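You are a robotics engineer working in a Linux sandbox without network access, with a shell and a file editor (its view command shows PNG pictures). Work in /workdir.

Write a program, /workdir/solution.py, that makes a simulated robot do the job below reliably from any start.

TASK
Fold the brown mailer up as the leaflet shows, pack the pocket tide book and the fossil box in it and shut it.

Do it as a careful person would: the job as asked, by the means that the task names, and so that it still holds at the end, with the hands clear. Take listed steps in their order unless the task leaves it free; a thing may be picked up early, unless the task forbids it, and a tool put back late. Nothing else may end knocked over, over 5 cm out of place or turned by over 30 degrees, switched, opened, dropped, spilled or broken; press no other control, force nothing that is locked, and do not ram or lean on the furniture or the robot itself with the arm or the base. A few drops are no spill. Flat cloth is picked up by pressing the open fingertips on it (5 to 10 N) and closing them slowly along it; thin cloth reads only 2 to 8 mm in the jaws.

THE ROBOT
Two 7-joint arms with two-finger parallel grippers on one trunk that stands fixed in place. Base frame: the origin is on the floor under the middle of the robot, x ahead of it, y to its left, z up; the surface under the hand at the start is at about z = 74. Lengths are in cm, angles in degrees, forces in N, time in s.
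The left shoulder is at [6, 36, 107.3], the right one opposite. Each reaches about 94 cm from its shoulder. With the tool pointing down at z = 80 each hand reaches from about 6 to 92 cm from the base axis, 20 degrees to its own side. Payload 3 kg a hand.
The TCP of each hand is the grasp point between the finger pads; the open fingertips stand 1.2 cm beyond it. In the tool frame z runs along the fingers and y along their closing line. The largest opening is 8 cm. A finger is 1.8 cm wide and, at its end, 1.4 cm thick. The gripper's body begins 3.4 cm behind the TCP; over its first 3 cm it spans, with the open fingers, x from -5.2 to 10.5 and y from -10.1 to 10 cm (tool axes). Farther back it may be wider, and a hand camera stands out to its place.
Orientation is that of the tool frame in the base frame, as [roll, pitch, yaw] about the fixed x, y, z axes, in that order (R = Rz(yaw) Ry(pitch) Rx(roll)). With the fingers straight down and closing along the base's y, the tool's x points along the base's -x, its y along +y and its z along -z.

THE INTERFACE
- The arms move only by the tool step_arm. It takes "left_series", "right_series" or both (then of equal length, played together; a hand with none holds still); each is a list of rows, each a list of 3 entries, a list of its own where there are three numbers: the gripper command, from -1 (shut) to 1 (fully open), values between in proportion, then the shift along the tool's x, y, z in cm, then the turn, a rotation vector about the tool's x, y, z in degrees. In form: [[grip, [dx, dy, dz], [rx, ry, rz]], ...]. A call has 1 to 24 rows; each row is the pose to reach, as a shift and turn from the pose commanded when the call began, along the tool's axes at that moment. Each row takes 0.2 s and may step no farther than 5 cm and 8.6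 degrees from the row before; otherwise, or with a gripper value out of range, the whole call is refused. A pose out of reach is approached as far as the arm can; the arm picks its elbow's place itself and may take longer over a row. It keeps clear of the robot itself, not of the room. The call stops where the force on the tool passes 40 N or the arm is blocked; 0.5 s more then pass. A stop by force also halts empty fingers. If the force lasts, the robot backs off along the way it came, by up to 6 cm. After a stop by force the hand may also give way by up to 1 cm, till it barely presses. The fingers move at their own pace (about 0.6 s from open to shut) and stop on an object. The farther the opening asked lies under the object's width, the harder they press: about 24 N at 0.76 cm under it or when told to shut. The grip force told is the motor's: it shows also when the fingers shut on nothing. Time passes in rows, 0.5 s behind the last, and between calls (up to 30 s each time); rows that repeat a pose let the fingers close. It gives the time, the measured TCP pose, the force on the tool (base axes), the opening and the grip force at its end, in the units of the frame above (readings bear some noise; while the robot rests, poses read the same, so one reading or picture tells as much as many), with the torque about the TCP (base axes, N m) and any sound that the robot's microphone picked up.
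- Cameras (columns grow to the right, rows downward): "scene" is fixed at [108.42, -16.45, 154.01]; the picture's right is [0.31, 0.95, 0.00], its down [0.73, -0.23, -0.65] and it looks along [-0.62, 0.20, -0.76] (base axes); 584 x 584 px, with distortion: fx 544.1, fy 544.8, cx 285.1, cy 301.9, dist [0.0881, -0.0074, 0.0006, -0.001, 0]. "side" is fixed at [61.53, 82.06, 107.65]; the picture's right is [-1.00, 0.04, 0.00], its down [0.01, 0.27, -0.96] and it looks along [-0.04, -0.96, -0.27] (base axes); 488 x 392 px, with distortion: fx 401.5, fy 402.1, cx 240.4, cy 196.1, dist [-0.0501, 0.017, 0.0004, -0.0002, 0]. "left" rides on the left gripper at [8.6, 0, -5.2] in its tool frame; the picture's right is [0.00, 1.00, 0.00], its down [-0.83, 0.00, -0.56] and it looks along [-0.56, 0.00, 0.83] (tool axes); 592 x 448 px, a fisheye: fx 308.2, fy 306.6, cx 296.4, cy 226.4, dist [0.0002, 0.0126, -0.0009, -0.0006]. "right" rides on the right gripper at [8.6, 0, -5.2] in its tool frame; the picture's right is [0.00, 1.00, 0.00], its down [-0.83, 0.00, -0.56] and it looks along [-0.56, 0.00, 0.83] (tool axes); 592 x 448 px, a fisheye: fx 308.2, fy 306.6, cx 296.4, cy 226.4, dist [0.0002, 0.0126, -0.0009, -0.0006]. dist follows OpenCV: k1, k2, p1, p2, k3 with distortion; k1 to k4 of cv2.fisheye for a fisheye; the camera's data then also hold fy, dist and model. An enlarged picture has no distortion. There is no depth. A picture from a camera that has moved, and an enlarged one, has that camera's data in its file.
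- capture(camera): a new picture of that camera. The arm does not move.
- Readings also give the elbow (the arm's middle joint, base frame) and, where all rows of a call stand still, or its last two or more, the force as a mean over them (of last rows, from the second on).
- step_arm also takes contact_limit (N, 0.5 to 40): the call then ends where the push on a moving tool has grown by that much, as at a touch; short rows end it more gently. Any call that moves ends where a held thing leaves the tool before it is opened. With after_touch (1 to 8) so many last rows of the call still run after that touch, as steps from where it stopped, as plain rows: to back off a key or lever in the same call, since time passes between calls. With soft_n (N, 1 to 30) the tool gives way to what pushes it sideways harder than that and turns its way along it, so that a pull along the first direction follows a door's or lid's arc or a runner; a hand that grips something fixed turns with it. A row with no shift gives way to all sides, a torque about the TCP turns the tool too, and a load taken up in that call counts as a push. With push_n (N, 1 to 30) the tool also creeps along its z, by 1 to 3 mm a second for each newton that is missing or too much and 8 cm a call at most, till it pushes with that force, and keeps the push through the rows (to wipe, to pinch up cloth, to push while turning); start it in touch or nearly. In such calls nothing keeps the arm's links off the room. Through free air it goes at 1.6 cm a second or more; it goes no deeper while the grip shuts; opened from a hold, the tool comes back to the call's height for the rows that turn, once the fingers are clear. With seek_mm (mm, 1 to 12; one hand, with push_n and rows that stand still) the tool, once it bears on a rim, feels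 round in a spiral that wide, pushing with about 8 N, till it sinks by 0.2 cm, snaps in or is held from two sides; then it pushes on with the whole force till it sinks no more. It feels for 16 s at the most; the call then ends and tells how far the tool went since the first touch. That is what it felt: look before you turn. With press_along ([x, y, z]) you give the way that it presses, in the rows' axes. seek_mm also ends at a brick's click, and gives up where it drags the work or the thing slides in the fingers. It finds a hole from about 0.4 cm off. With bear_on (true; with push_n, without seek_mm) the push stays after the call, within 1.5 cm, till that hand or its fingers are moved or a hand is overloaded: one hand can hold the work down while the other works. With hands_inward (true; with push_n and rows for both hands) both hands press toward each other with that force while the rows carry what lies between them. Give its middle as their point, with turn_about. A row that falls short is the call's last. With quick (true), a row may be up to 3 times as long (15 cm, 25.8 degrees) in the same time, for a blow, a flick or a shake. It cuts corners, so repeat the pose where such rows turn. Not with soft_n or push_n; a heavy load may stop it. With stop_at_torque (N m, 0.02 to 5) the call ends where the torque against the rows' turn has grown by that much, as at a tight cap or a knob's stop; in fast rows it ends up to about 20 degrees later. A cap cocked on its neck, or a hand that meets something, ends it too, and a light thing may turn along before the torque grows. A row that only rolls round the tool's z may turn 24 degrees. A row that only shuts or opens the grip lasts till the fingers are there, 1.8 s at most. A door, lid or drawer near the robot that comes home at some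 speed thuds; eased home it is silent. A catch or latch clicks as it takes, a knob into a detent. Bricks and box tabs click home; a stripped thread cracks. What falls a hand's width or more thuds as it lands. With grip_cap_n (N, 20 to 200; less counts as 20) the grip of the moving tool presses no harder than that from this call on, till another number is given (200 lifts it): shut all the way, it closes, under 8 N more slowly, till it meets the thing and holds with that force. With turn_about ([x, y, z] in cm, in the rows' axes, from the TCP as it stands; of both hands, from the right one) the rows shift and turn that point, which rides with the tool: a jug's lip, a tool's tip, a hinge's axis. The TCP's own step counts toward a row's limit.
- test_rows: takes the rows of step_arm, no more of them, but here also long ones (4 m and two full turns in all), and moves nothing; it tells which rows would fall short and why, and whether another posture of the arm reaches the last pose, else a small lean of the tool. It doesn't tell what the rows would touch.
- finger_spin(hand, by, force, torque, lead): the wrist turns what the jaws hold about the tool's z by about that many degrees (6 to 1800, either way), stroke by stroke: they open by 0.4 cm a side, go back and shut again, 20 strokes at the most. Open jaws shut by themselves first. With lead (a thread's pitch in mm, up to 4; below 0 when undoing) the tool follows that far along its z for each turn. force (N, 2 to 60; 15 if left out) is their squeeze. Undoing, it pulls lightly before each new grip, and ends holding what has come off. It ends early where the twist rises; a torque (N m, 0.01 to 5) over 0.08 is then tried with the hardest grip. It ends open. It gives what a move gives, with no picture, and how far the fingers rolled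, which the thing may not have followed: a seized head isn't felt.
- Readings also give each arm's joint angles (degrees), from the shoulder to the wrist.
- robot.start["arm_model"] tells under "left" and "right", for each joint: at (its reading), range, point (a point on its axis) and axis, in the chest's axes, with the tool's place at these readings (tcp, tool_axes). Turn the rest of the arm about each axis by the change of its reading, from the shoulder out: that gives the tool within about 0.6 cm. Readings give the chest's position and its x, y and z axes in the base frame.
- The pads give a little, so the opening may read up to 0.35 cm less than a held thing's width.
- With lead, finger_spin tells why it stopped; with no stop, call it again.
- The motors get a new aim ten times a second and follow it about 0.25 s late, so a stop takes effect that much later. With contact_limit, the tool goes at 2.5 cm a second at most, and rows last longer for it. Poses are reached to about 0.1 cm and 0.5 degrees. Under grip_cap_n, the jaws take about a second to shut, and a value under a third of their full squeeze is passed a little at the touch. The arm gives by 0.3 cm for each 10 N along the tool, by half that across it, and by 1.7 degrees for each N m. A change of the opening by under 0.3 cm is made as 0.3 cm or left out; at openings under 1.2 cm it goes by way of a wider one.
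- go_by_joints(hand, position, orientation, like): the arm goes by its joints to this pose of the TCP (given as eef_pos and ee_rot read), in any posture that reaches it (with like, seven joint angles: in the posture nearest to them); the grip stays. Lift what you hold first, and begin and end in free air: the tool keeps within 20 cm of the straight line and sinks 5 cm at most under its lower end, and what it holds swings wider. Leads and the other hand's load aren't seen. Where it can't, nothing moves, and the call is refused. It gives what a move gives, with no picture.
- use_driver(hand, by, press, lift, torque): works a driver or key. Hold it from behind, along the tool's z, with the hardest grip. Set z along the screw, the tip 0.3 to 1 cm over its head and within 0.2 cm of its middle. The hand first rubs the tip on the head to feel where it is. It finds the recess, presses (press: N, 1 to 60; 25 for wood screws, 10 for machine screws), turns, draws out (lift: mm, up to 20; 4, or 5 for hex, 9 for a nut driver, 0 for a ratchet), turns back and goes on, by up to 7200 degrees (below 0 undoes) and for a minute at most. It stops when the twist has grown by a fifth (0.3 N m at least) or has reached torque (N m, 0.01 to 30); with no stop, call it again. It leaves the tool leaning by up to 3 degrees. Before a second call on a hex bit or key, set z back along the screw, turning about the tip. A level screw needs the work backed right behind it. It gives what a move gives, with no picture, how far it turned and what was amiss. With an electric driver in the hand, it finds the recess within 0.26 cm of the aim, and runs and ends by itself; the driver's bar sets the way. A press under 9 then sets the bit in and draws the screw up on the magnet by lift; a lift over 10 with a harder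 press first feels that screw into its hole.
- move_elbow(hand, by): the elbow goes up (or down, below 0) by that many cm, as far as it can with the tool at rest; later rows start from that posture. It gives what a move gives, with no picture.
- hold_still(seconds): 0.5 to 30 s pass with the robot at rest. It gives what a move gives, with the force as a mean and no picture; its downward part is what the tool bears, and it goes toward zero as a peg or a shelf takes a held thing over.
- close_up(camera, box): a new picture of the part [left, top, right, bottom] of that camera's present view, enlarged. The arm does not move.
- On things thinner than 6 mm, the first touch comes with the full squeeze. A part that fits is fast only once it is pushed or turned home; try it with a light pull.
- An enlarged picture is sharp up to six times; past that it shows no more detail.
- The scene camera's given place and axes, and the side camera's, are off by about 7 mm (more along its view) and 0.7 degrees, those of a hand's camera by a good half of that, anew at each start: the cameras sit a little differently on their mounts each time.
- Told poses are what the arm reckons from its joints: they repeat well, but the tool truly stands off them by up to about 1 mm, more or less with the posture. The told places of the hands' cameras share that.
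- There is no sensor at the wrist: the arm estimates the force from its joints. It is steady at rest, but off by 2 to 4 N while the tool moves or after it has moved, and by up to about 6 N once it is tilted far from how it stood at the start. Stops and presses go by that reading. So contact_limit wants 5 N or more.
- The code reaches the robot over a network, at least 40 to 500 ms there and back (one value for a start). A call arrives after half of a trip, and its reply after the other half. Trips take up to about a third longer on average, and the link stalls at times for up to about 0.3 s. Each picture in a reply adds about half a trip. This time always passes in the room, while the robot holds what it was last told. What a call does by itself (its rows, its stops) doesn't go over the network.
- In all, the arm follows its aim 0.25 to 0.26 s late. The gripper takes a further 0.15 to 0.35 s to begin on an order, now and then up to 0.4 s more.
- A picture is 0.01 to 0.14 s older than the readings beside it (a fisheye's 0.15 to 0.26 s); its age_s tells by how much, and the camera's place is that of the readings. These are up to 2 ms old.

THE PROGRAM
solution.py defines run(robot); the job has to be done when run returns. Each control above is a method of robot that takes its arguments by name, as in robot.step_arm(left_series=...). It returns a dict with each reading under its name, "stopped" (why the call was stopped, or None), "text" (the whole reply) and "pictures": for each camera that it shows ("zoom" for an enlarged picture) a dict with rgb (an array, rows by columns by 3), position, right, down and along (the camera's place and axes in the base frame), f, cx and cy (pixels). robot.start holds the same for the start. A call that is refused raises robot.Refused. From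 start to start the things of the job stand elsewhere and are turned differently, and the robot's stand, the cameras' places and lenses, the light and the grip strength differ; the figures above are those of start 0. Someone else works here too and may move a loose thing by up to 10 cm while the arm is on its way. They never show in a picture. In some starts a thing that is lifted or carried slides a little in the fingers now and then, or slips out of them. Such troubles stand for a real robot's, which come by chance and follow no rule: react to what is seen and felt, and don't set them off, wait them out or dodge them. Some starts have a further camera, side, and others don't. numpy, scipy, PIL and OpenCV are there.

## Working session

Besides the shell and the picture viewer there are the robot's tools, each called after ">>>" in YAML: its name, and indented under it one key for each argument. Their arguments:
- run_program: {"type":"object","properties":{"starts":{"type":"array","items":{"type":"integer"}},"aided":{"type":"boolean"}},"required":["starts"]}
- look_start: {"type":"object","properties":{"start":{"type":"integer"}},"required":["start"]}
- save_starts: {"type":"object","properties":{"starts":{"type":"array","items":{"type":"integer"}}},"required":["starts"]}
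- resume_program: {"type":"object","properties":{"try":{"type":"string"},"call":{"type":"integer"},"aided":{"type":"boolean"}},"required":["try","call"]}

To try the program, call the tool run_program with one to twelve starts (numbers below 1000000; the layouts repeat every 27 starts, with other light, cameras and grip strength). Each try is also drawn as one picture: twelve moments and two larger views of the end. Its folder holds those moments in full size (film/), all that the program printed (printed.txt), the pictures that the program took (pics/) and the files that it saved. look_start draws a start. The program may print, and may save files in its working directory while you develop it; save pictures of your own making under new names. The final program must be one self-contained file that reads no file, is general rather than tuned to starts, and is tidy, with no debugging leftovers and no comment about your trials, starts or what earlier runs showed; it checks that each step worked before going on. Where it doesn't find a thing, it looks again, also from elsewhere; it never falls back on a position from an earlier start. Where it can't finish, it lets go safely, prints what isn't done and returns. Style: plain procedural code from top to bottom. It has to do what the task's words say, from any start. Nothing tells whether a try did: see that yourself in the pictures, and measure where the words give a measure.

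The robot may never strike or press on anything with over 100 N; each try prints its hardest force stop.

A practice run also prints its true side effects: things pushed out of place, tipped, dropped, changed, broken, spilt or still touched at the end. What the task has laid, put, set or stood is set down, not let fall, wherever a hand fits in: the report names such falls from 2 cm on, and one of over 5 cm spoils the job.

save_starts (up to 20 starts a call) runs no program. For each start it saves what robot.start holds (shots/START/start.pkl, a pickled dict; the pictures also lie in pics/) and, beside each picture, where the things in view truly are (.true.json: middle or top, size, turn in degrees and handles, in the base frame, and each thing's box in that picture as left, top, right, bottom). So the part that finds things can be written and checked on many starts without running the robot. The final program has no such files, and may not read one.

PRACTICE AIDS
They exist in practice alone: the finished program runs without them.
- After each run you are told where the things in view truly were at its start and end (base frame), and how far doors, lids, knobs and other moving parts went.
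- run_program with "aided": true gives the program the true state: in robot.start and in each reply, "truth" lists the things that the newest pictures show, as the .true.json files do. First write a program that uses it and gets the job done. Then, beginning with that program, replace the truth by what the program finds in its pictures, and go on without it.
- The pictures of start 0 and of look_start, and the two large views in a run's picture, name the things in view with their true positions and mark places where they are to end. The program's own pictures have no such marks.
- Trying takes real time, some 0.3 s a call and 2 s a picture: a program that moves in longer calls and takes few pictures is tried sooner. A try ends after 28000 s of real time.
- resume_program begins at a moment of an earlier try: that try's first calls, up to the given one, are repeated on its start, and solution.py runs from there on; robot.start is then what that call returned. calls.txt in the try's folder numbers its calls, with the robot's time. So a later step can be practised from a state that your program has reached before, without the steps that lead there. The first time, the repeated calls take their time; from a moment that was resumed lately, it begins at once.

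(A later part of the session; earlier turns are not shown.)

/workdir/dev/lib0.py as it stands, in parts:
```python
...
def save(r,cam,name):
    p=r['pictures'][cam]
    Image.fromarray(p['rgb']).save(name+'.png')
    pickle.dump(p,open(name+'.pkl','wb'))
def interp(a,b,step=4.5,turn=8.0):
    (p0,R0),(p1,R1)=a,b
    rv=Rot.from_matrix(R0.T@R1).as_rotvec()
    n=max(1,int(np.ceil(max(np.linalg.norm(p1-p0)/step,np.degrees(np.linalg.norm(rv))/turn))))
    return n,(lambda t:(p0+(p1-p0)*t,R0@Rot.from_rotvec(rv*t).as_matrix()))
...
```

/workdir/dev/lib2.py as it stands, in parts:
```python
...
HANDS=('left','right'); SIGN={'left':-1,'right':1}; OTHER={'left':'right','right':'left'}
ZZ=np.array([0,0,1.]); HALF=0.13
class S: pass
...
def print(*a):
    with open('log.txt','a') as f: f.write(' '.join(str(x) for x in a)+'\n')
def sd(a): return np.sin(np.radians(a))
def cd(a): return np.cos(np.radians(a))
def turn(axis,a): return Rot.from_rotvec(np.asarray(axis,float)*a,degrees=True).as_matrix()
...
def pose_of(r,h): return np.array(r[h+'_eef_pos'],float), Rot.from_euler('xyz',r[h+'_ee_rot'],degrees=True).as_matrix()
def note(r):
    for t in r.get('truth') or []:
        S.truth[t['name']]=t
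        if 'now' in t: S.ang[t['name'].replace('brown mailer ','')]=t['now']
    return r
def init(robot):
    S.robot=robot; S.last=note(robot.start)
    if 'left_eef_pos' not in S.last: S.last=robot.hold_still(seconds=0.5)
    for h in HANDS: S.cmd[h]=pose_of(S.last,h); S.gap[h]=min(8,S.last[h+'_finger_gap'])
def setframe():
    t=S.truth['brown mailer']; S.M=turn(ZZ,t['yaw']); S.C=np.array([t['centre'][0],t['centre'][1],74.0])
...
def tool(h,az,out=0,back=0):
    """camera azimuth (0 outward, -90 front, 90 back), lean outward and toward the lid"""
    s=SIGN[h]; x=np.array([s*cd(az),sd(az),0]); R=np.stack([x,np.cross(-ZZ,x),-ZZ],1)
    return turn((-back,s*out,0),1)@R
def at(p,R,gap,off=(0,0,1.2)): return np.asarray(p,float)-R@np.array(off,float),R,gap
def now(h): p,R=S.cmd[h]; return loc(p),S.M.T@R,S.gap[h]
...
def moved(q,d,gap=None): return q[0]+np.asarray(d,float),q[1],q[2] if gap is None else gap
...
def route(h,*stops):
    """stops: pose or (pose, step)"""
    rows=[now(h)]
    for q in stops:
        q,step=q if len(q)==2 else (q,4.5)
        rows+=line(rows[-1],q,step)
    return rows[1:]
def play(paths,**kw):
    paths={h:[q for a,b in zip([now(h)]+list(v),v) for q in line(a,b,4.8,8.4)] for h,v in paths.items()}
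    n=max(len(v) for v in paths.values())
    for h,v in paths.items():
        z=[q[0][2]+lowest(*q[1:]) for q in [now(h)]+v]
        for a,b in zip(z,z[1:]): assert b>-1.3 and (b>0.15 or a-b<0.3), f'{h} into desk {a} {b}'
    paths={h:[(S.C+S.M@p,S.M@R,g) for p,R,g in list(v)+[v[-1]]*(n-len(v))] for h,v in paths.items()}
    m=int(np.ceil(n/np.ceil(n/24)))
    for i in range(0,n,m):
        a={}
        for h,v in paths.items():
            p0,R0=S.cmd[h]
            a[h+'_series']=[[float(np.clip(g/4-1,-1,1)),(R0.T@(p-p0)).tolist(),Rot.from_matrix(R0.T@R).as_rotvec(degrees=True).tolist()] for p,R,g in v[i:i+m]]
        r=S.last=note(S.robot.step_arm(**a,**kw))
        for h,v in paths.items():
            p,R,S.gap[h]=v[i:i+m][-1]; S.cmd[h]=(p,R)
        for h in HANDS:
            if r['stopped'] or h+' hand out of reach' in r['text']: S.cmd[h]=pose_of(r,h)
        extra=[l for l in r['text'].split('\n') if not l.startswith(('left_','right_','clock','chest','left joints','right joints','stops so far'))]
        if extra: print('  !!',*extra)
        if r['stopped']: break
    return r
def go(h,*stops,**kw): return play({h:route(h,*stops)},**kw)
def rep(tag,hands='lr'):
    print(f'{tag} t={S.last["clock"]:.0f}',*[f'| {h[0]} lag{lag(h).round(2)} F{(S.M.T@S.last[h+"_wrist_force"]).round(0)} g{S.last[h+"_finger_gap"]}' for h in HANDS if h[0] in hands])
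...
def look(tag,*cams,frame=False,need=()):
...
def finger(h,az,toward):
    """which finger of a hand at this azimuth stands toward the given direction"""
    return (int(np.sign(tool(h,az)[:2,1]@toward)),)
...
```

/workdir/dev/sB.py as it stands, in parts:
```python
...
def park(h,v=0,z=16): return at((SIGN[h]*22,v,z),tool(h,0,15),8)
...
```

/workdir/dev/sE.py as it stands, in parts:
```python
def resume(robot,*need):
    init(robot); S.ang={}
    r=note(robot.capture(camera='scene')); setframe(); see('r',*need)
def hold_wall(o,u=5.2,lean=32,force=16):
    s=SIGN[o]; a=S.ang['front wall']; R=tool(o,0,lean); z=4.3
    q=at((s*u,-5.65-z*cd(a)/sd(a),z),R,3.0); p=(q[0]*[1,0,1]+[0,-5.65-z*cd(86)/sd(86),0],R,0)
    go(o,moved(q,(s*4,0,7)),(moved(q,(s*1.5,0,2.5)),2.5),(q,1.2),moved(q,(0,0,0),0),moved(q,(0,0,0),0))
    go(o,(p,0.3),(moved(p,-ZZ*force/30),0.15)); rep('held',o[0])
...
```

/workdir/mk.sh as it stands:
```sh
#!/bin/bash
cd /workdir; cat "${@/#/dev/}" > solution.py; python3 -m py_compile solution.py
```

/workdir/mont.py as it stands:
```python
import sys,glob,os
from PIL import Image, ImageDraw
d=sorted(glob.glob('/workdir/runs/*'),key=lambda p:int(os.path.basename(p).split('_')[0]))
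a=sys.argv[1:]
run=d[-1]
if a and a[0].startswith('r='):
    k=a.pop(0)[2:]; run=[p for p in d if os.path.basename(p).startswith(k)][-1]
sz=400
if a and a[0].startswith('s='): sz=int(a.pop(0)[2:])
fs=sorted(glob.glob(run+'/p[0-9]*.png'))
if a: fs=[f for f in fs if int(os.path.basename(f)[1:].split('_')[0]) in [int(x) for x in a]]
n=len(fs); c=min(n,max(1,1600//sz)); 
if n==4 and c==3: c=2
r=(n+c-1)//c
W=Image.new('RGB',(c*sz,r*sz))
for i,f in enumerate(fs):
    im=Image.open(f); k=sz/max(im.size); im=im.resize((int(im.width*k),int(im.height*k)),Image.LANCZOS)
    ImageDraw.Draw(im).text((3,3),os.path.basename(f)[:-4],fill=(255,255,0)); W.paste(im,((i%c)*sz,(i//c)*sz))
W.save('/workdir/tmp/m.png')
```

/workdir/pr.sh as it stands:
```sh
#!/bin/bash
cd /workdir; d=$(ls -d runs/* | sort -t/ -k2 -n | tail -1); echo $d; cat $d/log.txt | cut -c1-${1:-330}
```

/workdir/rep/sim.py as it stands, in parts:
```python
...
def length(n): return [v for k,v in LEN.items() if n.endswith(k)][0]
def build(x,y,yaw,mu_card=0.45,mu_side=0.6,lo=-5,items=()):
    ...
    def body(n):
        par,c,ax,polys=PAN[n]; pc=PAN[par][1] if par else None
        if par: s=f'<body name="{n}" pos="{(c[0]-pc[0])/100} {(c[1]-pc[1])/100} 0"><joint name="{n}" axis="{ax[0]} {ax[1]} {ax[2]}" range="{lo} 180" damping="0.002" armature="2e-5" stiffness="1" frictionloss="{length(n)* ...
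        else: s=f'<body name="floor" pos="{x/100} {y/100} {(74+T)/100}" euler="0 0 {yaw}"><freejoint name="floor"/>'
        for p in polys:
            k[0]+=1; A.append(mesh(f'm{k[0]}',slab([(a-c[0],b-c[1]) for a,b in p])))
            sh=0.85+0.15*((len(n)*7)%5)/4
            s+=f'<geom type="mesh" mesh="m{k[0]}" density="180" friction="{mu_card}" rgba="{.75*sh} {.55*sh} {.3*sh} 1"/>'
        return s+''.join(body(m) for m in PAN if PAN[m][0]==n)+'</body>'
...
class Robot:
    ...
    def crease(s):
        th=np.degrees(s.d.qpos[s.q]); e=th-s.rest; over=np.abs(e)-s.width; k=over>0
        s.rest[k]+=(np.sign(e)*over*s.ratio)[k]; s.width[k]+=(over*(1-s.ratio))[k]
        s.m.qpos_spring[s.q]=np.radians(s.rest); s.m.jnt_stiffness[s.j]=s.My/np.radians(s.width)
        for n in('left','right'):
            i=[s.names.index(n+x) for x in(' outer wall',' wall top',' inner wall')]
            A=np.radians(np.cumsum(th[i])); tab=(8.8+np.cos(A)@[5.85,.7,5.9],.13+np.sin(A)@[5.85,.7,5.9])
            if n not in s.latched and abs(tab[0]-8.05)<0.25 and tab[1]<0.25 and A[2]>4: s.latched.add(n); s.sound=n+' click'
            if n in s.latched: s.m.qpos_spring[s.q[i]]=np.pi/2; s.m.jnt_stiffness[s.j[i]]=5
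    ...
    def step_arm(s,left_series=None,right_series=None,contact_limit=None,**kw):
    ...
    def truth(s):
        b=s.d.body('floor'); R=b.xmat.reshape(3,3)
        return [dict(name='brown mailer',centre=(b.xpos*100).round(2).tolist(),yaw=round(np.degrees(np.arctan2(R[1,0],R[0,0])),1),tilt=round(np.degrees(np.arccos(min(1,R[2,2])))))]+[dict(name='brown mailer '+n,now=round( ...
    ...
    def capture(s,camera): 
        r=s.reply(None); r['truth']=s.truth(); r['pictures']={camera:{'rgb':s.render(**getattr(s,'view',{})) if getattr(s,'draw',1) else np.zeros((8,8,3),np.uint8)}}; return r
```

```bash
cd /workdir && cat > dev/t.py <<'E'
def rolled(q,s,a,dz=0):
    Q=turn((0,s,0),a); c=np.array([s*8.8,0,0]); return c+Q@(q[0]-c)+ZZ*dz,Q@q[1],q[2]
def test(dz):
    h='left'; o='right'; s=-1; v=-0.4; q0=now(o)
    play({o:[rolled(q0,1,a,dz) for a in np.linspace(0,7,8)]}); rep('tilt'); look('t','scene',need=['left inner wall'])
    print(S.truth['brown mailer left inner wall'].get('handles'))
    def P(u,z,lean,g): return at((s*u,v,z),tool(h,-90,lean),g,(0,finger(h,-90,(s,0))[0]*g/2,1.2))
    q=P(20.1,1.5,30,5); go(h,moved(q,(s*3,0,5)),(moved(q,(s*3,0,0)),1.5),(q,0.6)); rep('in'); look('in')
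    A=np.linspace(0,1,8)
    def E(a,o,lean,g):
        e=np.array([8.8+12.2*cd(a),0.13+12.2*sd(a)])-o*np.array([sd(lean),cd(lean)]); return P(*e,lean,g)
    play({o:[rolled(q0,1,7*(1-t),dz*(1-t)) for t in A],h:[E(18+6*t,2.4,30,5) for t in A]}); rep('down'); look('d')
    play({h:[E(a,np.interp(a,[24,60],[2.4,1.8]),30,5) for a in np.linspace(24,60,8)]}); rep('60'); look('u')
    play({h:[P(8.8+10.4*cd(a)+0.13,10.4*sd(a)+0.13,min(30,92-a),np.interp(a,[60,90],[5,3])) for a in np.linspace(62,90,7)]}); rep('90'); look('u')
    for a in (100,110,120,135,150,165):
        go(h,(P(8.8+4.5*cd(a)+0.13*sd(a),5.98+4.5*sd(a)-0.13*cd(a),0,3),0.3)); rep(f'{a}'); look('o')
    go(h,(moved(now(h),(s*2,0,3)),1),(moved(now(h),(s*9,0,4)),1)); look('free')
def local(robot):
    init(robot); setframe(); play({h:route(h,park(h)) for h in HANDS}); hold_wall('right'); look('a',frame=True); test(0.5)
def run(robot):
    resume(robot); S.gap['right']=0; test(0.45)
E
./mk.sh lib2.py sB.py sE.py t.py && python3 rep/go.py draw=0 "pre=dict(front_wall=82,back_wall=88,left_front_ear=91,left_back_ear=91,right_front_ear=91,right_back_ear=91)" "fn='local'" | sed 's/LbE.*LfE=[0-9]*//; s/RbE.*//; s/| r lag.*//' | cut -c1-170
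```

```text
held t=8 
  [0 a] M[-0.02 -0.32  0.13] y-97.9 t0 b=83 f=90  
tilt t=10 | l lag[0.   0.01 0.  ] F[0. 0. 0.] g8.0 
  [1 t] M[0.13 0.02 1.04] y-98.0 t6 b=82 f=90  
None
in t=14 | l lag[-0.16  0.04 -0.01] F[-5.  1. -0.] g5.06 
  [2 in] M[ 0.56 -0.    0.61] y-98.1 t3 b=80 f=89  
down t=17 | l lag[-0.42  0.04  0.11] F[-12.   1.   3.] g5.14 
  [3 d] M[ 0.76 -0.04  0.13] y-98.4 t0 b=79 f=90  Li=13 Lo=4 Ltop=13 
60 t=19 | l lag[-0.11  0.    0.03] F[-3.  0.  1.] g5.03 
  [4 u] M[0.45 0.06 0.13] y-98.2 t0 b=79 f=90  Li=13 Lo=41 Ltop=25 
90 t=21 | l lag[-0.08 -0.01  0.14] F[-2. -0.  4.] g3.03 
  [5 u] M[0.42 0.08 0.13] y-98.2 t0 b=79 f=90  Li=12 Lo=71 Ltop=25 
100 t=22 | l lag[-0.07 -0.01  0.15] F[-2. -0.  4.] g3.03 
  [6 o] M[0.41 0.08 0.13] y-98.2 t0 b=79 f=90  Li=12 Lo=75 Ltop=25 
110 t=23 | l lag[-0.06 -0.    0.16] F[-2. -0.  4.] g3.03 
  [7 o] M[0.41 0.08 0.13] y-98.2 t0 b=79 f=90  Li=12 Lo=80 Ltop=25 
120 t=24 | l lag[-0.04  0.    0.17] F[-1. -0.  5.] g3.02 
  [8 o] M[0.41 0.08 0.13] y-98.2 t0 b=79 f=90  Li=12 Lo=84 Ltop=25 
  !! HIT arms 2.0
135 t=25 | l lag[-0.07 -0.    0.19] F[-2. -0.  5.] g3.03 
  [9 o] M[0.4  0.08 0.13] y-98.2 t0 b=79 f=90  Li=12 Lo=92 Ltop=26 
  !! HIT arms 1.2
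150 t=26 | l lag[ 0.   -0.    0.21] F[ 0. -0.  6.] g3.0 
  [10 o] M[0.39 0.07 0.13] y-98.2 t0 b=79 f=90  Li=12 Lo=92 Ltop=42 
  !! HIT arms 0.8, near left_body~right_body 0.2, near left_body~right_block 0.3, near left_body~right_wrist 0.5, left_body~right_body 6.5
165 t=28 | l lag[-0.09 -0.01  0.34] F[-2. -0.  9.] g2.99 
  [11 o] M[0.38 0.07 0.13] y-98.2 t0 b=79 f=90  Li=12 Lo=91 Ltop=58 
  !! HIT arms 1.2, near left_body~right_block 0.3, left_body~right_body 4.9
  [12 free] M[ 0.27 -0.    0.13] y-98.0 t0 b=79 f=90  Li=2 Lo=46 Ltop=28 

sim 31s real 10s peak 23N
```

```bash
cd /workdir && python3 rep/go.py "view=dict(az=270,el=8,half=22,centre=(-8,0,7))" "sel=[1,2,3,4]" sz=400 "pre=dict(front_wall=82,back_wall=88,left_front_ear=91,left_back_ear=91,right_front_ear=91,right_back_ear=91)" "fn='local'" >/dev/null
```

```text
(no output)
```

View /workdir/tmp/m.png

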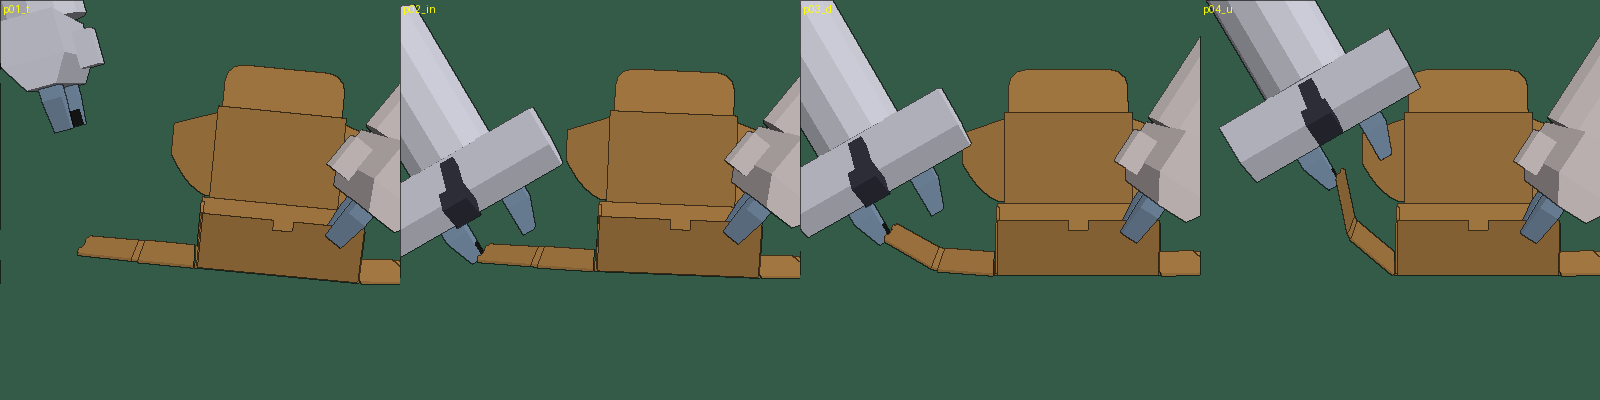

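```bash
cd /workdir && sed -i 's/c=np.array(\[s\*8.8,0,0\]); return c+Q/c=np.array([s*21,0,0]); return c+Q/; s/np.linspace(0,7,8)/np.linspace(0,6,8)/; s/1,7\*(1-t)/1,6*(1-t)/; s/E(18+6\*t,2.4,30,5)/E(19+8*t,2.5-0.4*t,30,5)/; s/np.interp(a,\[24,60\],\[2.4,1.8\])/np.interp(a,[27,60],[2.1,1.6])/; s/np.linspace(24,60,8)/np.linspace(27,60,8)/; s/for a in (100,110,120,135,150,165)/for a in (100,110,120,130,140,150)/; s/0.13\*cd(a),0,3),0.3)/0.13*cd(a),min(0,120-a)*0,2),0.3)/' dev/t.py && ./mk.sh lib2.py sB.py sE.py t.py && python3 rep/go.py draw=0 "pre=dict(front_wall=82,back_wall=88,left_front_ear=91,left_back_ear=91,right_front_ear=91,right_back_ear=91)" "fn='local'" | sed 's/LbE.*LfE=[0-9]*//; s/RbE.*//; s/| r lag.*//' | cut -c1-170
```

```text
held t=8 
  [0 a] M[-0.02 -0.32  0.13] y-97.9 t0 b=83 f=90  
tilt t=10 | l lag[0.   0.01 0.  ] F[0. 0. 0.] g8.0 
  [1 t] M[ 0.09 -0.01  1.66] y-98.0 t8 b=82 f=84  
None
in t=14 | l lag[-0.02  0.01  0.  ] F[-0.  0. -0.] g5.01 
  [2 in] M[ 0.24 -0.03  1.41] y-98.0 t7 b=80 f=83  
down t=17 | l lag[-0.15  0.02  0.  ] F[-4.  1. -0.] g5.06 
  [3 d] M[ 0.38 -0.02  0.13] y-98.0 t0 b=79 f=90  Li=9 Lo=15 Ltop=10 
60 t=19 | l lag[-0.05 -0.   -0.04] F[-2.  0. -1.] g5.03 
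  [4 u] M[ 0.27 -0.01  0.13] y-98.1 t0 b=79 f=90  Li=9 Lo=51 Ltop=10 
90 t=21 | l lag[-0.07 -0.    0.1 ] F[-2. -0.  3.] g3.03 
  [5 u] M[ 0.27 -0.01  0.13] y-98.1 t0 b=79 f=90  Li=9 Lo=80 Ltop=10 
100 t=22 | l lag[-0.07 -0.01  0.1 ] F[-2. -0.  3.] g2.03 
  [6 o] M[ 0.27 -0.01  0.13] y-98.1 t0 b=79 f=90  Li=9 Lo=85 Ltop=10 
110 t=23 | l lag[-0.06  0.    0.11] F[-2. -0.  3.] g2.03 
  [7 o] M[ 0.27 -0.01  0.13] y-98.1 t0 b=79 f=90  Li=9 Lo=89 Ltop=10 
120 t=24 | l lag[-0.1  -0.01  0.14] F[-3. -0.  4.] g2.04 
  [8 o] M[ 0.27 -0.01  0.13] y-98.1 t0 b=79 f=90  Li=10 Lo=92 Ltop=12 
130 t=25 | l lag[-0.07 -0.    0.17] F[-2. -0.  5.] g2.03 
  [9 o] M[ 0.27 -0.01  0.13] y-98.1 t0 b=79 f=90  Li=12 Lo=92 Ltop=22 
140 t=26 | l lag[-0.02 -0.01  0.19] F[-1. -0.  5.] g2.01 
  [10 o] M[ 0.27 -0.01  0.13] y-98.1 t0 b=79 f=90  Li=12 Lo=92 Ltop=33 
  !! HIT arms 1.7
150 t=27 | l lag[ 0.01 -0.01  0.2 ] F[ 0. -0.  6.] g2.0 
  [11 o] M[ 0.27 -0.01  0.13] y-98.1 t0 b=79 f=90  Li=12 Lo=92 Ltop=43 
  [12 free] M[ 0.2  -0.02  0.13] y-98.0 t0 b=79 f=90  Li=2 Lo=41 Ltop=18 

sim 30s real 7s peak 20N
```

>>> resume_program:
  try: "034_start0"
  call: 166
  aided: true

```text
start 0: the program ran to its end; ended at 378 s after 26 calls; force stops 0; side effects: mailer front is still touched; picture: runs/045_start0/film.png
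truly, at the start (base frame, cm): brown mailer middle [49.6, 3.9, 74.1], turned -98.0 degrees; pocket tide book middle [64.6, 28.4, 75.6], turned 113.0 degrees; brown mailer inside top [50.0, 3.8, 74.3], turned -98.0 degrees; fossil box middle [55.1, -28.9, 75.6], turned -147.0 degrees; brown mailer left inner wall middle [52.2, 22.0, 74.1], turned to 0.0 degrees (shut 90.0, open 0.0); brown mailer left wall top middle [51.7, 18.8, 74.1], turned to 0.0 degrees (shut 90.0, open 0.0); brown mailer left outer wall middle [51.3, 15.5, 74.1], turned to -0.0 degrees (shut 90.0, open 0.0); brown mailer left back ear middle [59.5, 13.5, 74.1], turned to 0.0 degrees (shut 90.0, open 0.0); loan board middle [64.6, 28.4, 74.4], turned 29.0 degrees; brown mailer left front ear middle [42.8, 15.9, 74.1], turned to -0.0 degrees (shut 90.0, open 0.0); brown mailer left lid wing middle [67.9, 11.1, 74.1], turned to 0.0 degrees (shut 90.0, open 0.0); brown mailer right back ear middle [56.4, -8.2, 74.1], turned to 0.0 degrees (shut 90.0, open 0.0); brown mailer back wall middle [58.1, 2.6, 74.1], turned to -0.0 degrees (shut 90.0, open 0.0); brown mailer right lid wing middle [65.1, -8.4, 74.1], turned to 0.0 degrees (shut 90.0, open 0.0); brown mailer right inner wall middle [46.9, -14.3, 74.1], turned to 0.0 degrees (shut 90.0, open 0.0); brown mailer right wall top middle [47.4, -11.1, 74.1], turned to 0.0 degrees (shut 90.0, open 0.0)
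truly, at the end (base frame, cm): brown mailer middle [50.1, 3.9, 74.2], turned -100.0 degrees; pocket tide book middle [64.6, 28.4, 75.6], turned 113.0 degrees; brown mailer inside top [50.5, 3.8, 74.3], turned -100.0 degrees; fossil box middle [55.1, -28.9, 75.6], turned -147.0 degrees; brown mailer right front ear middle [45.5, -3.8, 77.0], turned to 91.7 degrees (shut 90.0, open 0.0); brown mailer left inner wall middle [52.4, 17.2, 82.2], turned to 1.2 degrees (shut 90.0, open 0.0); brown mailer front wall middle [44.5, 4.9, 77.1], turned to 89.8 degrees (shut 90.0, open 0.0); brown mailer left wall top middle [52.3, 16.3, 79.1], turned to 22.5 degrees (shut 90.0, open 0.0); brown mailer left lid wing middle [59.6, 12.2, 85.4], turned to 0.0 degrees (shut 90.0, open 0.0); brown mailer right outer wall middle [48.0, -7.7, 74.2], turned to 0.9 degrees (shut 90.0, open 0.0); brown mailer right back ear middle [52.4, -5.0, 77.4], turned to 92.2 degrees (shut 90.0, open 0.0); brown mailer left outer wall middle [51.9, 14.4, 76.5], turned to 51.0 degrees (shut 90.0, open 0.0); brown mailer right wall top middle [47.4, -11.0, 74.3], turned to 0.8 degrees (shut 90.0, open 0.0); brown mailer left back ear middle [55.3, 11.6, 77.4], turned to 90.0 degrees (shut 90.0, open 0.0); brown mailer left front ear middle [48.4, 12.7, 77.0], turned to 91.9 degrees (shut 90.0, open 0.0); brown mailer back wall middle [56.2, 2.8, 77.0], turned to 77.7 degrees (shut 90.0, open 0.0)
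truly, parts that move: brown mailer left inner wall turns from 90 (shut) to 0 (open) degrees: 0 at the start, 0 to 13 on the way, 1.2 at the end; brown mailer left wall top turns from 90 (shut) to 0 (open) degrees: 0 at the start, -0.3 to 48.7 on the way, 22.5 at the end; brown mailer left outer wall turns from 90 (shut) to 0 (open) degrees: -0 at the start, -0 to 90.5 on the way, 51 at the end; brown mailer left back ear turns from 90 (shut) to 0 (open) degrees: 0 at the start, 0 to 93.3 on the way, 90 at the end; brown mailer left front ear turns from 90 (shut) to 0 (open) degrees: -0 at the start, -0 to 91.9 on the way, 91.9 at the end; brown mailer left lid wing turns from 90 (shut) to 0 (open) degrees: 0 at the start, 0 to 0 on the way, 0 at the end; brown mailer right back ear turns from 90 (shut) to 0 (open) degrees: 0 at the start, 0 to 92.2 on the way, 92.2 at the end; brown mailer back wall turns from 90 (shut) to 0 (open) degrees: -0 at the start, -0 to 78.1 on the way, 77.7 at the end
```

```bash
cd /workdir && ./pr.sh 400 | sed 's/LbE.*LfE=[0-9]*//; s/RbE.*//; s/| r lag.*//' | cut -c1-200
```

```text
runs/045_start0
  [0 r] M[0.  0.  0.1] y-100.0 t0 b=78 f=90  
tilt t=347 | l lag[-0.    0.02 -0.01] F[ 2. -0. -1.] g8.01 
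  [1 t] M[ 0.13 -0.18  1.7 ] y-100.0 t8 b=78 f=85 LfE=92 
[[53.4, 23.9, 77.9]]
in t=352 | l lag[ 0.09 -0.01 -0.03] F[-1.  0. -2.] g5.0 
  [2 in] M[ 0.23 -0.16  1.7 ] y-100.0 t8 b=78 f=85  
down t=355 | l lag[ 0.06  0.01 -0.04] F[-1.  0. -2.] g5.0 
  [3 d] M[0.1  0.02 0.2 ] y-100.0 t0 b=78 f=90  Li=6 Lo=20 Ltop=7 
60 t=358 | l lag[-0.    0.03  0.03] F[-1.  1. -1.] g5.0 
  [4 u] M[0.1  0.02 0.1 ] y-100.0 t0 b=78 f=90  Li=6 Lo=55 Ltop=7 
90 t=361 | l lag[ 0.06 -0.01  0.07] F[-0. -1. -1.] g2.97 
  [5 u] M[0.1  0.02 0.1 ] y-100.0 t0 f=90  Li=5 Lo=85 Ltop=6 
100 t=363 | l lag[-0.   -0.01  0.03] F[-1. -1. -1.] g1.99 
  [6 o] M[0.1  0.02 0.1 ] y-100.0 t0 f=90  Li=5 Lo=90 Ltop=6 
110 t=365 | l lag[-0.03 -0.01  0.03] F[-1.  1. -1.] g2.03 
  [7 o] M[0.1  0.02 0.2 ] y-100.0 t0 f=90  Li=9 Lo=90 Ltop=11 
120 t=368 | l lag[-0.06  0.    0.09] F[-1.  0.  0.] g2.03 
  [8 o] M[0.1  0.02 0.1 ] y-100.0 t0 f=90  Li=13 Lo=90 Ltop=17 
130 t=370 | l lag[-0.04  0.03  0.08] F[-2. -1. -0.] g2.03 
  [9 o] M[0.1  0.02 0.2 ] y-100.0 t0 b=78 f=90  Li=13 Lo=90 Ltop=27 
140 t=372 | l lag[-0.02  0.04  0.09] F[-1.  0. -0.] g2.03 
  [10 o] M[0.1  0.02 0.2 ] y-100.0 t0 b=78 f=90  Li=12 Lo=90 Ltop=38 
150 t=374 | l lag[0.06 0.01 0.07] F[-0.  0.  2.] g1.99 
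  [11 o] M[0.1  0.02 0.1 ] y-100.0 t0 b=78 f=90  Li=12 Lo=90 Ltop=49 
  [12 free] M[0.1  0.02 0.2 ] y-100.0 t0 b=78 f=90  Lo=51 Ltop=22 
```

```bash
cd /workdir && grep -A1 "held thing" runs/043_start0/log.txt | cut -c1-200; tail -3 runs/045_start0/calls.txt; python3 - <<'E'
s=open('dev/lib2.py').read()
a=s.index("    m=int(np.ceil(n/np.ceil(n/24)))"); b=s.index("def go(")
s=s[:a]+'''    m=int(np.ceil(n/np.ceil(n/24))); i=0
    while i<n:
        a={}
        for h,v in paths.items():
            p0,R0=S.cmd[h]
            a[h+'_series']=[[float(np.clip(g/4-1,-1,1)),(R0.T@(p-p0)).tolist(),Rot.from_matrix(R0.T@R).as_rotvec(degrees=True).tolist()] for p,R,g in v[i:i+m]]
        r=S.last=note(S.robot.step_arm(**a,**kw))
        for h,v in paths.items():
            p,R,S.gap[h]=v[i:i+m][-1]; S.cmd[h]=(p,R)
        for h in HANDS:
            if r['stopped'] or h+' hand out of reach' in r['text']: S.cmd[h]=pose_of(r,h)
        extra=[l for l in r['text'].split('\\n') if not l.startswith(('left_','right_','clock','chest','left joints','right joints','stops so far'))]
        if extra: print('  !!',*extra)
        if r['stopped'] and 'left the tool' in r['text']:
            i+=int(r['text'].split('stopped in row ')[1].split()[0]); r['stopped']=None; continue
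        if r['stopped']: break
        i+=m
    return r
'''+s[b:]
open('dev/lib2.py','w').write(s)
s=open('rep/sim.py').read()
s=s.replace('range="{lo} 180"','range="{lo} {130 if n.endswith(("top","inner wall")) else 180}"').replace("My=1.55","My=1.2").replace("length(n)*0.0026","length(n)*0.002")
s=s.replace("s.m.jnt_stiffness[s.j]=s.My/np.radians(s.width)","s.m.jnt_stiffness[s.j]=s.My*np.interp(s.width,[14,16,30],[1.1,1.15,0.9])/np.radians(s.width)")
open('rep/sim.py','w').write(s)
E
cat > dev/t.py <<'E'
def test():
    h='left'; s=-1; v=-0.4; inner=finger(h,-90,(-s,0)); G=4; R=tool(h,-90)
    T=lambda u,z,g: at((s*(u+g/2),v,z),R,g)
    q=T(17.5,8.2,G); go(h,moved(q,(s*1,0,3)),(q,1.5))
    play({h:[T(8.8+1.4+10*cd(a),10*sd(a),G) for a in np.linspace(52,104,12)]}); rep('up'); look('u')
    for k in ([(7.0,9.2,G),(6.3,8.3,G),(5.9,7.3,G)],[(5.7,6.4,G),(5.7,5.6,G)],[(5.7,5.1,G),(5.7,4.5,G)],[(5.7,4.0,G),(5.7,3.4,G)],[(5.7,2.8,3.5),(5.7,2.2,3.5),(5.7,1.8,3.5)],[(6.2,1.8,3.0)]*2,[(6.7,1.9,2.4)]*2,[(7.2,2.0,1.8)]*2,[(7.7,2.1,1.2)]*2,[(8.4,2.1,0)]*6):
        r=play({h:[T(*x) for x in k]}); rep(f'{k[-1]}'); look('over')
        if r['stopped']: return
    go(h,moved(now(h),(0,0,0),3),moved(now(h),(0,0,0),3),(moved(now(h),(0,0,7),3),2)); look('rolled',h)
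def local(robot):
    init(robot); setframe(); play({h:route(h,park(h)) for h in HANDS}); hold_wall('right'); look('a',frame=True); test()
def run(robot):
    resume(robot); S.gap['right']=0; test()
E
./mk.sh lib2.py sB.py sE.py t.py && python3 rep/go.py draw=0 "pre=dict(front_wall=82,back_wall=88,left_front_ear=91,left_back_ear=91,right_front_ear=91,right_back_ear=91,left_outer_wall=51,left_wall_top=22)" "fn='local'" | sed 's/LbE.*LfE=[0-9]*//; s/RbE.*//; s/| r lag.*//' | grep -v "HIT near"| cut -c1-170
```

```text
  !! stopped in row 3 (left hand): the held thing left the tool; the commanded pose is now the measured one
(6.6, 2.0, 2.9) t=387 | l lag[0. 0. 0.] F[ 4. -1.  1.] g2.9 | r lag[0. 0. 0.] F[-2. -1.  1.] g0.28
190 374.4 s capture
191 377.9 s step_arm
192 378.2 s capture
held t=8 
  [0 a] M[-0.01 -0.31  0.13] y-97.9 t0 b=83 f=90  Lo=50 Ltop=22 
up t=14 | l lag[-0.05  0.01  0.01] F[-1.  0.  0.] g3.98 
  [1 u] M[0.   0.   0.13] y-98.0 t0 b=83 f=90  Li=3 Lo=92 Ltop=28 
(5.9, 7.3, 4) t=15 | l lag[-0.02 -0.    0.11] F[-1.  0.  3.] g3.99 
  [2 over] M[0.01 0.   0.13] y-98.0 t0 b=83 f=90  Li=10 Lo=92 Ltop=63 
(5.7, 5.6, 4) t=16 | l lag[ 0.01 -0.    0.16] F[0. 0. 5.] g4.01 
  [3 over] M[0.01 0.   0.13] y-98.0 t0 b=83 f=90  Li=10 Lo=92 Ltop=88 
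(5.7, 4.5, 4) t=17 | l lag[-0.08 -0.    0.26] F[-2.  0.  7.] g3.97 
  [4 over] M[0.01 0.   0.13] y-98.0 t0 b=84 f=90  Li=13 Lo=92 Ltop=104 
(5.7, 3.4, 4) t=18 | l lag[ 0.   -0.    0.23] F[0. 0. 7.] g4.0 
  [5 over] M[0.01 0.   0.13] y-98.0 t0 b=84 f=90  Li=27 Lo=91 Ltop=106 
(5.7, 1.8, 3.5) t=19 | l lag[ 0.04 -0.    0.14] F[1. 0. 4.] g3.52 
  [6 over] M[0.01 0.   0.13] y-98.0 t0 b=84 f=90  Li=43 Lo=90 Ltop=106 
(6.2, 1.8, 3.0) t=20 | l lag[ 0.13 -0.02 -0.01] F[ 3. -0. -0.] g3.05 
  [7 over] M[-0.03 -0.    0.13] y-97.8 t0 b=84 f=90  Li=48 Lo=90 Ltop=106 
(6.7, 1.9, 2.4) t=21 | l lag[ 0.07  0.   -0.06] F[ 2. -0. -2.] g2.48 
  [8 over] M[-0.05  0.    0.14] y-97.8 t0 b=84 f=90  Li=55 Lo=89 Ltop=104 
(7.2, 2.0, 1.8) t=22 | l lag[ 0.12 -0.01 -0.02] F[ 3. -0. -1.] g2.17 
  [9 over] M[-0.07 -0.01  0.18] y-97.8 t0 b=84 f=90  Li=63 Lo=88 Ltop=100 
(7.7, 2.1, 1.2) t=23 | l lag[ 0.06  0.   -0.01] F[ 2.  0. -0.] g1.69 
  [10 over] M[-0.11  0.    0.23] y-97.8 t1 b=84 f=90  Li=83 Lo=88 Ltop=87 
(8.4, 2.1, 0) t=24 | l lag[-0.06  0.02 -0.01] F[-2.  1. -0.] g1.13 
  [11 over] M[-0.08  0.01  0.22] y-97.9 t1 b=84 f=90  Li=95 Lo=89 Ltop=83 
  [12 rolled] M[-0.06  0.01  0.13] y-97.9 t0 b=84 f=90  Li=94 Lo=89 Ltop=83 

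sim 26s real 6s peak 20N
```

>>> resume_program:
  try: "045_start0"
  call: 192
  aided: true

```text
start 0: the program ran to its end; ended at 411 s after 28 calls; force stops 0; side effects: mailer front is still touched; picture: runs/046_start0/film.png
truly, at the start (base frame, cm): brown mailer middle [49.6, 3.9, 74.1], turned -98.0 degrees; pocket tide book middle [64.6, 28.4, 75.6], turned 113.0 degrees; brown mailer inside top [50.0, 3.8, 74.3], turned -98.0 degrees; fossil box middle [55.1, -28.9, 75.6], turned -147.0 degrees; brown mailer left inner wall middle [52.2, 22.0, 74.1], turned to 0.0 degrees (shut 90.0, open 0.0); brown mailer left wall top middle [51.7, 18.8, 74.1], turned to 0.0 degrees (shut 90.0, open 0.0); brown mailer left outer wall middle [51.3, 15.5, 74.1], turned to -0.0 degrees (shut 90.0, open 0.0); brown mailer left back ear middle [59.5, 13.5, 74.1], turned to 0.0 degrees (shut 90.0, open 0.0); loan board middle [64.6, 28.4, 74.4], turned 29.0 degrees; brown mailer left front ear middle [42.8, 15.9, 74.1], turned to -0.0 degrees (shut 90.0, open 0.0); brown mailer left lid wing middle [67.9, 11.1, 74.1], turned to 0.0 degrees (shut 90.0, open 0.0); brown mailer right back ear middle [56.4, -8.2, 74.1], turned to 0.0 degrees (shut 90.0, open 0.0); brown mailer back wall middle [58.1, 2.6, 74.1], turned to -0.0 degrees (shut 90.0, open 0.0); brown mailer right lid wing middle [65.1, -8.4, 74.1], turned to 0.0 degrees (shut 90.0, open 0.0); brown mailer right inner wall middle [46.9, -14.3, 74.1], turned to 0.0 degrees (shut 90.0, open 0.0); brown mailer right wall top middle [47.4, -11.1, 74.1], turned to 0.0 degrees (shut 90.0, open 0.0)
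truly, at the end (base frame, cm): brown mailer middle [50.0, 3.7, 74.2], turned -100.0 degrees; pocket tide book middle [64.6, 28.4, 75.6], turned 113.0 degrees; brown mailer inside top [50.4, 3.7, 74.4], turned -100.0 degrees; fossil box middle [55.1, -28.9, 75.6], turned -147.0 degrees; brown mailer right front ear middle [45.4, -4.0, 77.0], turned to 91.7 degrees (shut 90.0, open 0.0); brown mailer left inner wall middle [51.8, 13.3, 80.7], turned to 71.3 degrees (shut 90.0, open 0.0); brown mailer front wall middle [44.5, 4.7, 77.2], turned to 89.7 degrees (shut 90.0, open 0.0); brown mailer left wall top middle [52.3, 16.0, 79.3], turned to 35.2 degrees (shut 90.0, open 0.0); brown mailer left front ear middle [48.5, 12.7, 77.1], turned to 90.0 degrees (shut 90.0, open 0.0); brown mailer left back ear middle [55.2, 11.5, 77.5], turned to 87.3 degrees (shut 90.0, open 0.0); brown mailer left outer wall middle [52.0, 14.2, 76.6], turned to 52.0 degrees (shut 90.0, open 0.0); brown mailer left lid wing middle [59.3, 12.0, 85.5], turned to 0.0 degrees (shut 90.0, open 0.0); brown mailer right outer wall middle [47.9, -7.9, 74.2], turned to 0.8 degrees (shut 90.0, open 0.0); brown mailer right back ear middle [52.2, -5.2, 77.4], turned to 92.2 degrees (shut 90.0, open 0.0); brown mailer right wall top middle [47.3, -11.1, 74.2], turned to 0.8 degrees (shut 90.0, open 0.0); brown mailer lid middle [57.5, 2.3, 85.4], turned to 1.1 degrees (shut 90.0, open 0.0)
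truly, parts that move: brown mailer left inner wall turns from 90 (shut) to 0 (open) degrees: 0 at the start, 0 to 121.2 on the way, 71.3 at the end; brown mailer left wall top turns from 90 (shut) to 0 (open) degrees: 0 at the start, -0.3 to 67.9 on the way, 35.2 at the end; brown mailer left outer wall turns from 90 (shut) to 0 (open) degrees: -0 at the start, -0 to 90.5 on the way, 52 at the end; brown mailer left back ear turns from 90 (shut) to 0 (open) degrees: 0 at the start, 0 to 97.5 on the way, 87.3 at the end; brown mailer left front ear turns from 90 (shut) to 0 (open) degrees: -0 at the start, -0 to 92 on the way, 90 at the end; brown mailer left lid wing turns from 90 (shut) to 0 (open) degrees: 0 at the start, 0 to 0 on the way, 0 at the end; brown mailer right back ear turns from 90 (shut) to 0 (open) degrees: 0 at the start, 0 to 92.2 on the way, 92.2 at the end; brown mailer back wall turns from 90 (shut) to 0 (open) degrees: -0 at the start, -0 to 81.2 on the way, 81.2 at the end
```

```bash
cd /workdir && ./pr.sh 400 | sed 's/LbE.*LfE=[0-9]*//; s/RbE.*//; s/| r lag.*//' | cut -c1-200
```

```text
runs/046_start0
  [0 r] M[0.  0.  0.2] y-100.0 t0 b=78 f=90  Lo=51 Ltop=22 
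up t=384 | l lag[ 0.01 -0.02 -0.03] F[-1. -1. -1.] g3.95 
  [1 u] M[0.  0.  0.2] y-100.0 t0 f=90  Li=4 Lo=90 Ltop=32 
(5.9, 7.3, 4) t=386 | l lag[-0.04 -0.09  0.  ] F[-1. -0.  1.] g3.95 
  [2 over] M[0.  0.  0.2] y-100.0 t0 b=78 f=90  Li=13 Lo=90 Ltop=63 
(5.7, 5.6, 4) t=388 | l lag[-0.   -0.02  0.09] F[-0. -1.  3.] g3.95 
  [3 over] M[0.  0.  0.1] y-100.0 t0 b=78 f=90  Li=39 Lo=90 Ltop=68 
(5.7, 4.5, 4) t=390 | l lag[ 0.04 -0.01  0.13] F[ 2. -0.  3.] g3.99 
  [4 over] M[0.  0.  0.1] y-100.0 t0 b=78 f=90  Li=63 Lo=90 Ltop=64 
(5.7, 3.4, 4) t=392 | l lag[ 0.05 -0.06  0.05] F[ 1. -1.  2.] g4.03 
  [5 over] M[0.  0.  0.1] y-100.0 t0 b=78 f=90  Li=79 Lo=90 Ltop=61 
(5.7, 1.8, 3.5) t=394 | l lag[-0.02 -0.02  0.08] F[ 2. -0.  3.] g3.53 
  [6 over] M[0.  0.  0.1] y-100.0 t0 b=79 f=90  Li=95 Lo=89 Ltop=57 
(6.2, 1.8, 3.0) t=396 | l lag[ 0.11 -0.04  0.09] F[ 3. -1.  3.] g2.94 
  [7 over] M[0.  0.  0.1] y-100.0 t0 b=79 f=90  Li=100 Lo=89 Ltop=56 
  !! stopped in row 2 (left hand): the held thing left the tool; the commanded pose is now the measured one
(6.7, 1.9, 2.4) t=398 | l lag[0. 0. 0.] F[ 1. -0. -1.] g2.34 
  [8 over] M[ 0.02 -0.1   0.2 ] y-100.0 t0 b=80 f=90  Li=107 Lo=89 Ltop=55 
(7.2, 2.0, 1.8) t=401 | l lag[-0.02 -0.04  0.02] F[ 0. -1. -2.] g1.85 
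  [9 over] M[-0.1  -0.02  0.2 ] y-100.0 t0 b=80 f=90  Li=112 Lo=90 Ltop=55 
  !! stopped in row 1 (left hand): the held thing left the tool; the commanded pose is now the measured one
(7.7, 2.1, 1.2) t=404 | l lag[ 0.03  0.01 -0.03] F[ 1. -0. -2.] g1.15 
  [10 over] M[ 0.12 -0.08  0.2 ] y-100.0 t0 b=81 f=90  Li=120 Lo=90 Ltop=55 
(8.4, 2.1, 0) t=407 | l lag[ 0.02  0.01 -0.05] F[ 1. -0. -0.] g0.88 
  [11 over] M[0.1  0.02 0.2 ] y-100.0 t0 b=81 f=90  Li=121 Lo=90 Ltop=58 
  [12 rolled] M[ 0.21 -0.06  0.2 ] y-100.0 t0 f=90  Li=71 Lo=52 Ltop=35 
```

```bash
cd /workdir && sed -n '193,204p' runs/046_start0/calls.txt | tr '\n' ';'; cat dev/cam.py; cat > dev/t.py <<'E'
def zoom(cam,P,half,tag):
    p=S.robot.capture(camera=cam)['pictures'][cam]
    Image.fromarray(p['rgb']).save(f'p{S.npic:02d}_{cam}.png'); S.npic+=1
    d=S.C+S.M@np.array(P,float)-p['position']; x,y,z=[d@p[a] for a in('right','down','along')]; r=np.hypot(x,y); k=np.arctan2(r,z)/r if cam in HANDS else 1/z
    x,y=p['cx']+p['f']*k*x,p['cy']+p['f']*k*y
    r=S.robot.close_up(camera=cam,box=[int(x-half),int(y-half),int(x+half),int(y+half)])
    Image.fromarray(list(r['pictures'].values())[0]['rgb']).save(f'p{S.npic:02d}_{tag}.png'); S.npic+=1
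def run(robot):
    resume(robot)
    zoom('right',(-8,0,4.5),110,'zr'); zoom('side',(-8.5,0,5),45,'zs'); zoom('left',(-8,-3,5.5),110,'zl'); zoom('scene',(-8,0,5),45,'zc')
E
./mk.sh lib2.py sB.py sE.py t.py
```

```text
193 378.6 s capture;194 379.1 s capture;195 381.2 s step_arm;196 384.4 s step_arm;197 384.7 s capture;198 386.4 s step_arm;199 386.7 s capture;200 388.2 s step_arm;201 388.5 s capture;202 390.0 s step_arm;203 390.2 s capture;204 391.8 s step_arm;import numpy as np, cv2, pickle
def project(pic, P):
    P=np.asarray(P,float); d=P-np.asarray(pic['position'])
    x,y,z=d@np.asarray(pic['right']),d@np.asarray(pic['down']),d@np.asarray(pic['along'])
    k=pic.get('dist'); fy=pic.get('fy',pic['f'])
    if pic.get('model')=='fisheye':
        r=np.hypot(x,y)+1e-9; t=np.arctan2(r,z)
        s=t*(1+k[0]*t**2+k[1]*t**4+k[2]*t**6+k[3]*t**8)/r; a,b=x*s,y*s
    else:
        z=np.maximum(z,1e-3); a,b=x/z,y/z
        if k is not None:
            r2=a*a+b*b; s=1+k[0]*r2+k[1]*r2**2+k[4]*r2**3
            a,b=a*s+2*k[2]*a*b+k[3]*(r2+2*a*a), b*s+k[2]*(r2+2*b*b)+2*k[3]*a*b
    return np.stack([pic['f']*a+pic['cx'],fy*b+pic['cy']],-1)
```

>>> resume_program:
  try: "046_start0"
  call: 201
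  aided: true

```text
start 0: the program crashed; ended at 391 s after 4 calls; force stops 0; side effects: mailer front is still touched; mailer left inner is still touched; picture: runs/047_start0/film.png
truly, at the start (base frame, cm): brown mailer middle [49.6, 3.9, 74.1], turned -98.0 degrees; pocket tide book middle [64.6, 28.4, 75.6], turned 113.0 degrees; brown mailer inside top [50.0, 3.8, 74.3], turned -98.0 degrees; fossil box middle [55.1, -28.9, 75.6], turned -147.0 degrees; brown mailer left inner wall middle [52.2, 22.0, 74.1], turned to 0.0 degrees (shut 90.0, open 0.0); brown mailer left wall top middle [51.7, 18.8, 74.1], turned to 0.0 degrees (shut 90.0, open 0.0); brown mailer left outer wall middle [51.3, 15.5, 74.1], turned to -0.0 degrees (shut 90.0, open 0.0); brown mailer left back ear middle [59.5, 13.5, 74.1], turned to 0.0 degrees (shut 90.0, open 0.0); loan board middle [64.6, 28.4, 74.4], turned 29.0 degrees; brown mailer left front ear middle [42.8, 15.9, 74.1], turned to -0.0 degrees (shut 90.0, open 0.0); brown mailer left lid wing middle [67.9, 11.1, 74.1], turned to 0.0 degrees (shut 90.0, open 0.0); brown mailer right back ear middle [56.4, -8.2, 74.1], turned to 0.0 degrees (shut 90.0, open 0.0); brown mailer back wall middle [58.1, 2.6, 74.1], turned to -0.0 degrees (shut 90.0, open 0.0); brown mailer right lid wing middle [65.1, -8.4, 74.1], turned to 0.0 degrees (shut 90.0, open 0.0); brown mailer right inner wall middle [46.9, -14.3, 74.1], turned to 0.0 degrees (shut 90.0, open 0.0); brown mailer right wall top middle [47.4, -11.1, 74.1], turned to 0.0 degrees (shut 90.0, open 0.0)
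truly, at the end (base frame, cm): brown mailer middle [50.1, 3.9, 74.1], turned -100.0 degrees; pocket tide book middle [64.6, 28.4, 75.6], turned 113.0 degrees; brown mailer inside top [50.4, 3.8, 74.3], turned -100.0 degrees; fossil box middle [55.1, -28.9, 75.6], turned -147.0 degrees; brown mailer left wall top middle [51.5, 12.2, 80.2], turned to 68.2 degrees (shut 90.0, open 0.0); brown mailer left inner wall middle [51.0, 9.2, 79.4], turned to 38.9 degrees (shut 90.0, open 0.0); brown mailer right front ear middle [45.5, -3.8, 77.0], turned to 91.7 degrees (shut 90.0, open 0.0); brown mailer left outer wall middle [51.6, 12.6, 77.1], turned to 90.5 degrees (shut 90.0, open 0.0); brown mailer left front ear middle [48.4, 12.7, 77.0], turned to 92.0 degrees (shut 90.0, open 0.0); brown mailer left back ear middle [55.2, 11.3, 77.4], turned to 97.7 degrees (shut 90.0, open 0.0); brown mailer front wall middle [44.5, 4.9, 77.1], turned to 89.8 degrees (shut 90.0, open 0.0); brown mailer right outer wall middle [48.0, -7.7, 74.2], turned to 0.9 degrees (shut 90.0, open 0.0); brown mailer left lid wing middle [59.5, 12.3, 85.4], turned to 0.0 degrees (shut 90.0, open 0.0); brown mailer right back ear middle [52.3, -5.0, 77.4], turned to 92.2 degrees (shut 90.0, open 0.0); brown mailer back wall middle [56.2, 2.8, 77.1], turned to 78.4 degrees (shut 90.0, open 0.0); brown mailer right wall top middle [47.4, -10.9, 74.3], turned to 0.8 degrees (shut 90.0, open 0.0)
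truly, parts that move: brown mailer left inner wall turns from 90 (shut) to 0 (open) degrees: 0 at the start, 0 to 39.2 on the way, 38.9 at the end; brown mailer left wall top turns from 90 (shut) to 0 (open) degrees: 0 at the start, 0 to 68.2 on the way, 68.2 at the end; brown mailer left outer wall turns from 90 (shut) to 0 (open) degrees: -0 at the start, -0 to 90.5 on the way, 90.5 at the end; brown mailer left back ear turns from 90 (shut) to 0 (open) degrees: 0 at the start, 0 to 97.7 on the way, 97.7 at the end; brown mailer left front ear turns from 90 (shut) to 0 (open) degrees: -0 at the start, -0 to 92 on the way, 92 at the end; brown mailer left lid wing turns from 90 (shut) to 0 (open) degrees: 0 at the start, 0 to 0 on the way, 0 at the end; brown mailer right back ear turns from 90 (shut) to 0 (open) degrees: 0 at the start, 0 to 92.2 on the way, 92.2 at the end; brown mailer back wall turns from 90 (shut) to 0 (open) degrees: -0 at the start, -0 to 78.4 on the way, 78.4 at the end
Traceback (most recent call last):
  File "solution.py", line 286, in run
    zoom('right',(-8,0,4.5),110,'zr'); zoom('side',(-8.5,0,5),45,'zs'); zoom('left',(-8,-3,5.5),110,'zl'); zoom('scene',(-8,0,5),45,'zc')
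    ~~~~^^^^^^^^^^^^^^^^^^^^^^^^^^^^^
  File "solution.py", line 282, in zoom
    r=S.robot.close_up(camera=cam,box=[int(x-half),int(y-half),int(x+half),int(y+half)])
Refused: 468 is not a number from 0 to 448
```

```bash
cd /workdir && ./pr.sh 200; python3 mont.py s=530 2 4 6 8
```

```text
runs/047_start0
  [0 r] M[0.  0.  0.1] y-100.0 t0 b=78 f=90 LbE=98 LfE=92 Li=39 Lo=90 Ltop=68 RbE=92 RfE=92 ?Traceback (most recent call last):
  File "/workdir/mont.py", line 14, in <module>
    r=(n+c-1)//c
      ~~~~~~~^^~
ZeroDivisionError: integer division or modulo by zero
```

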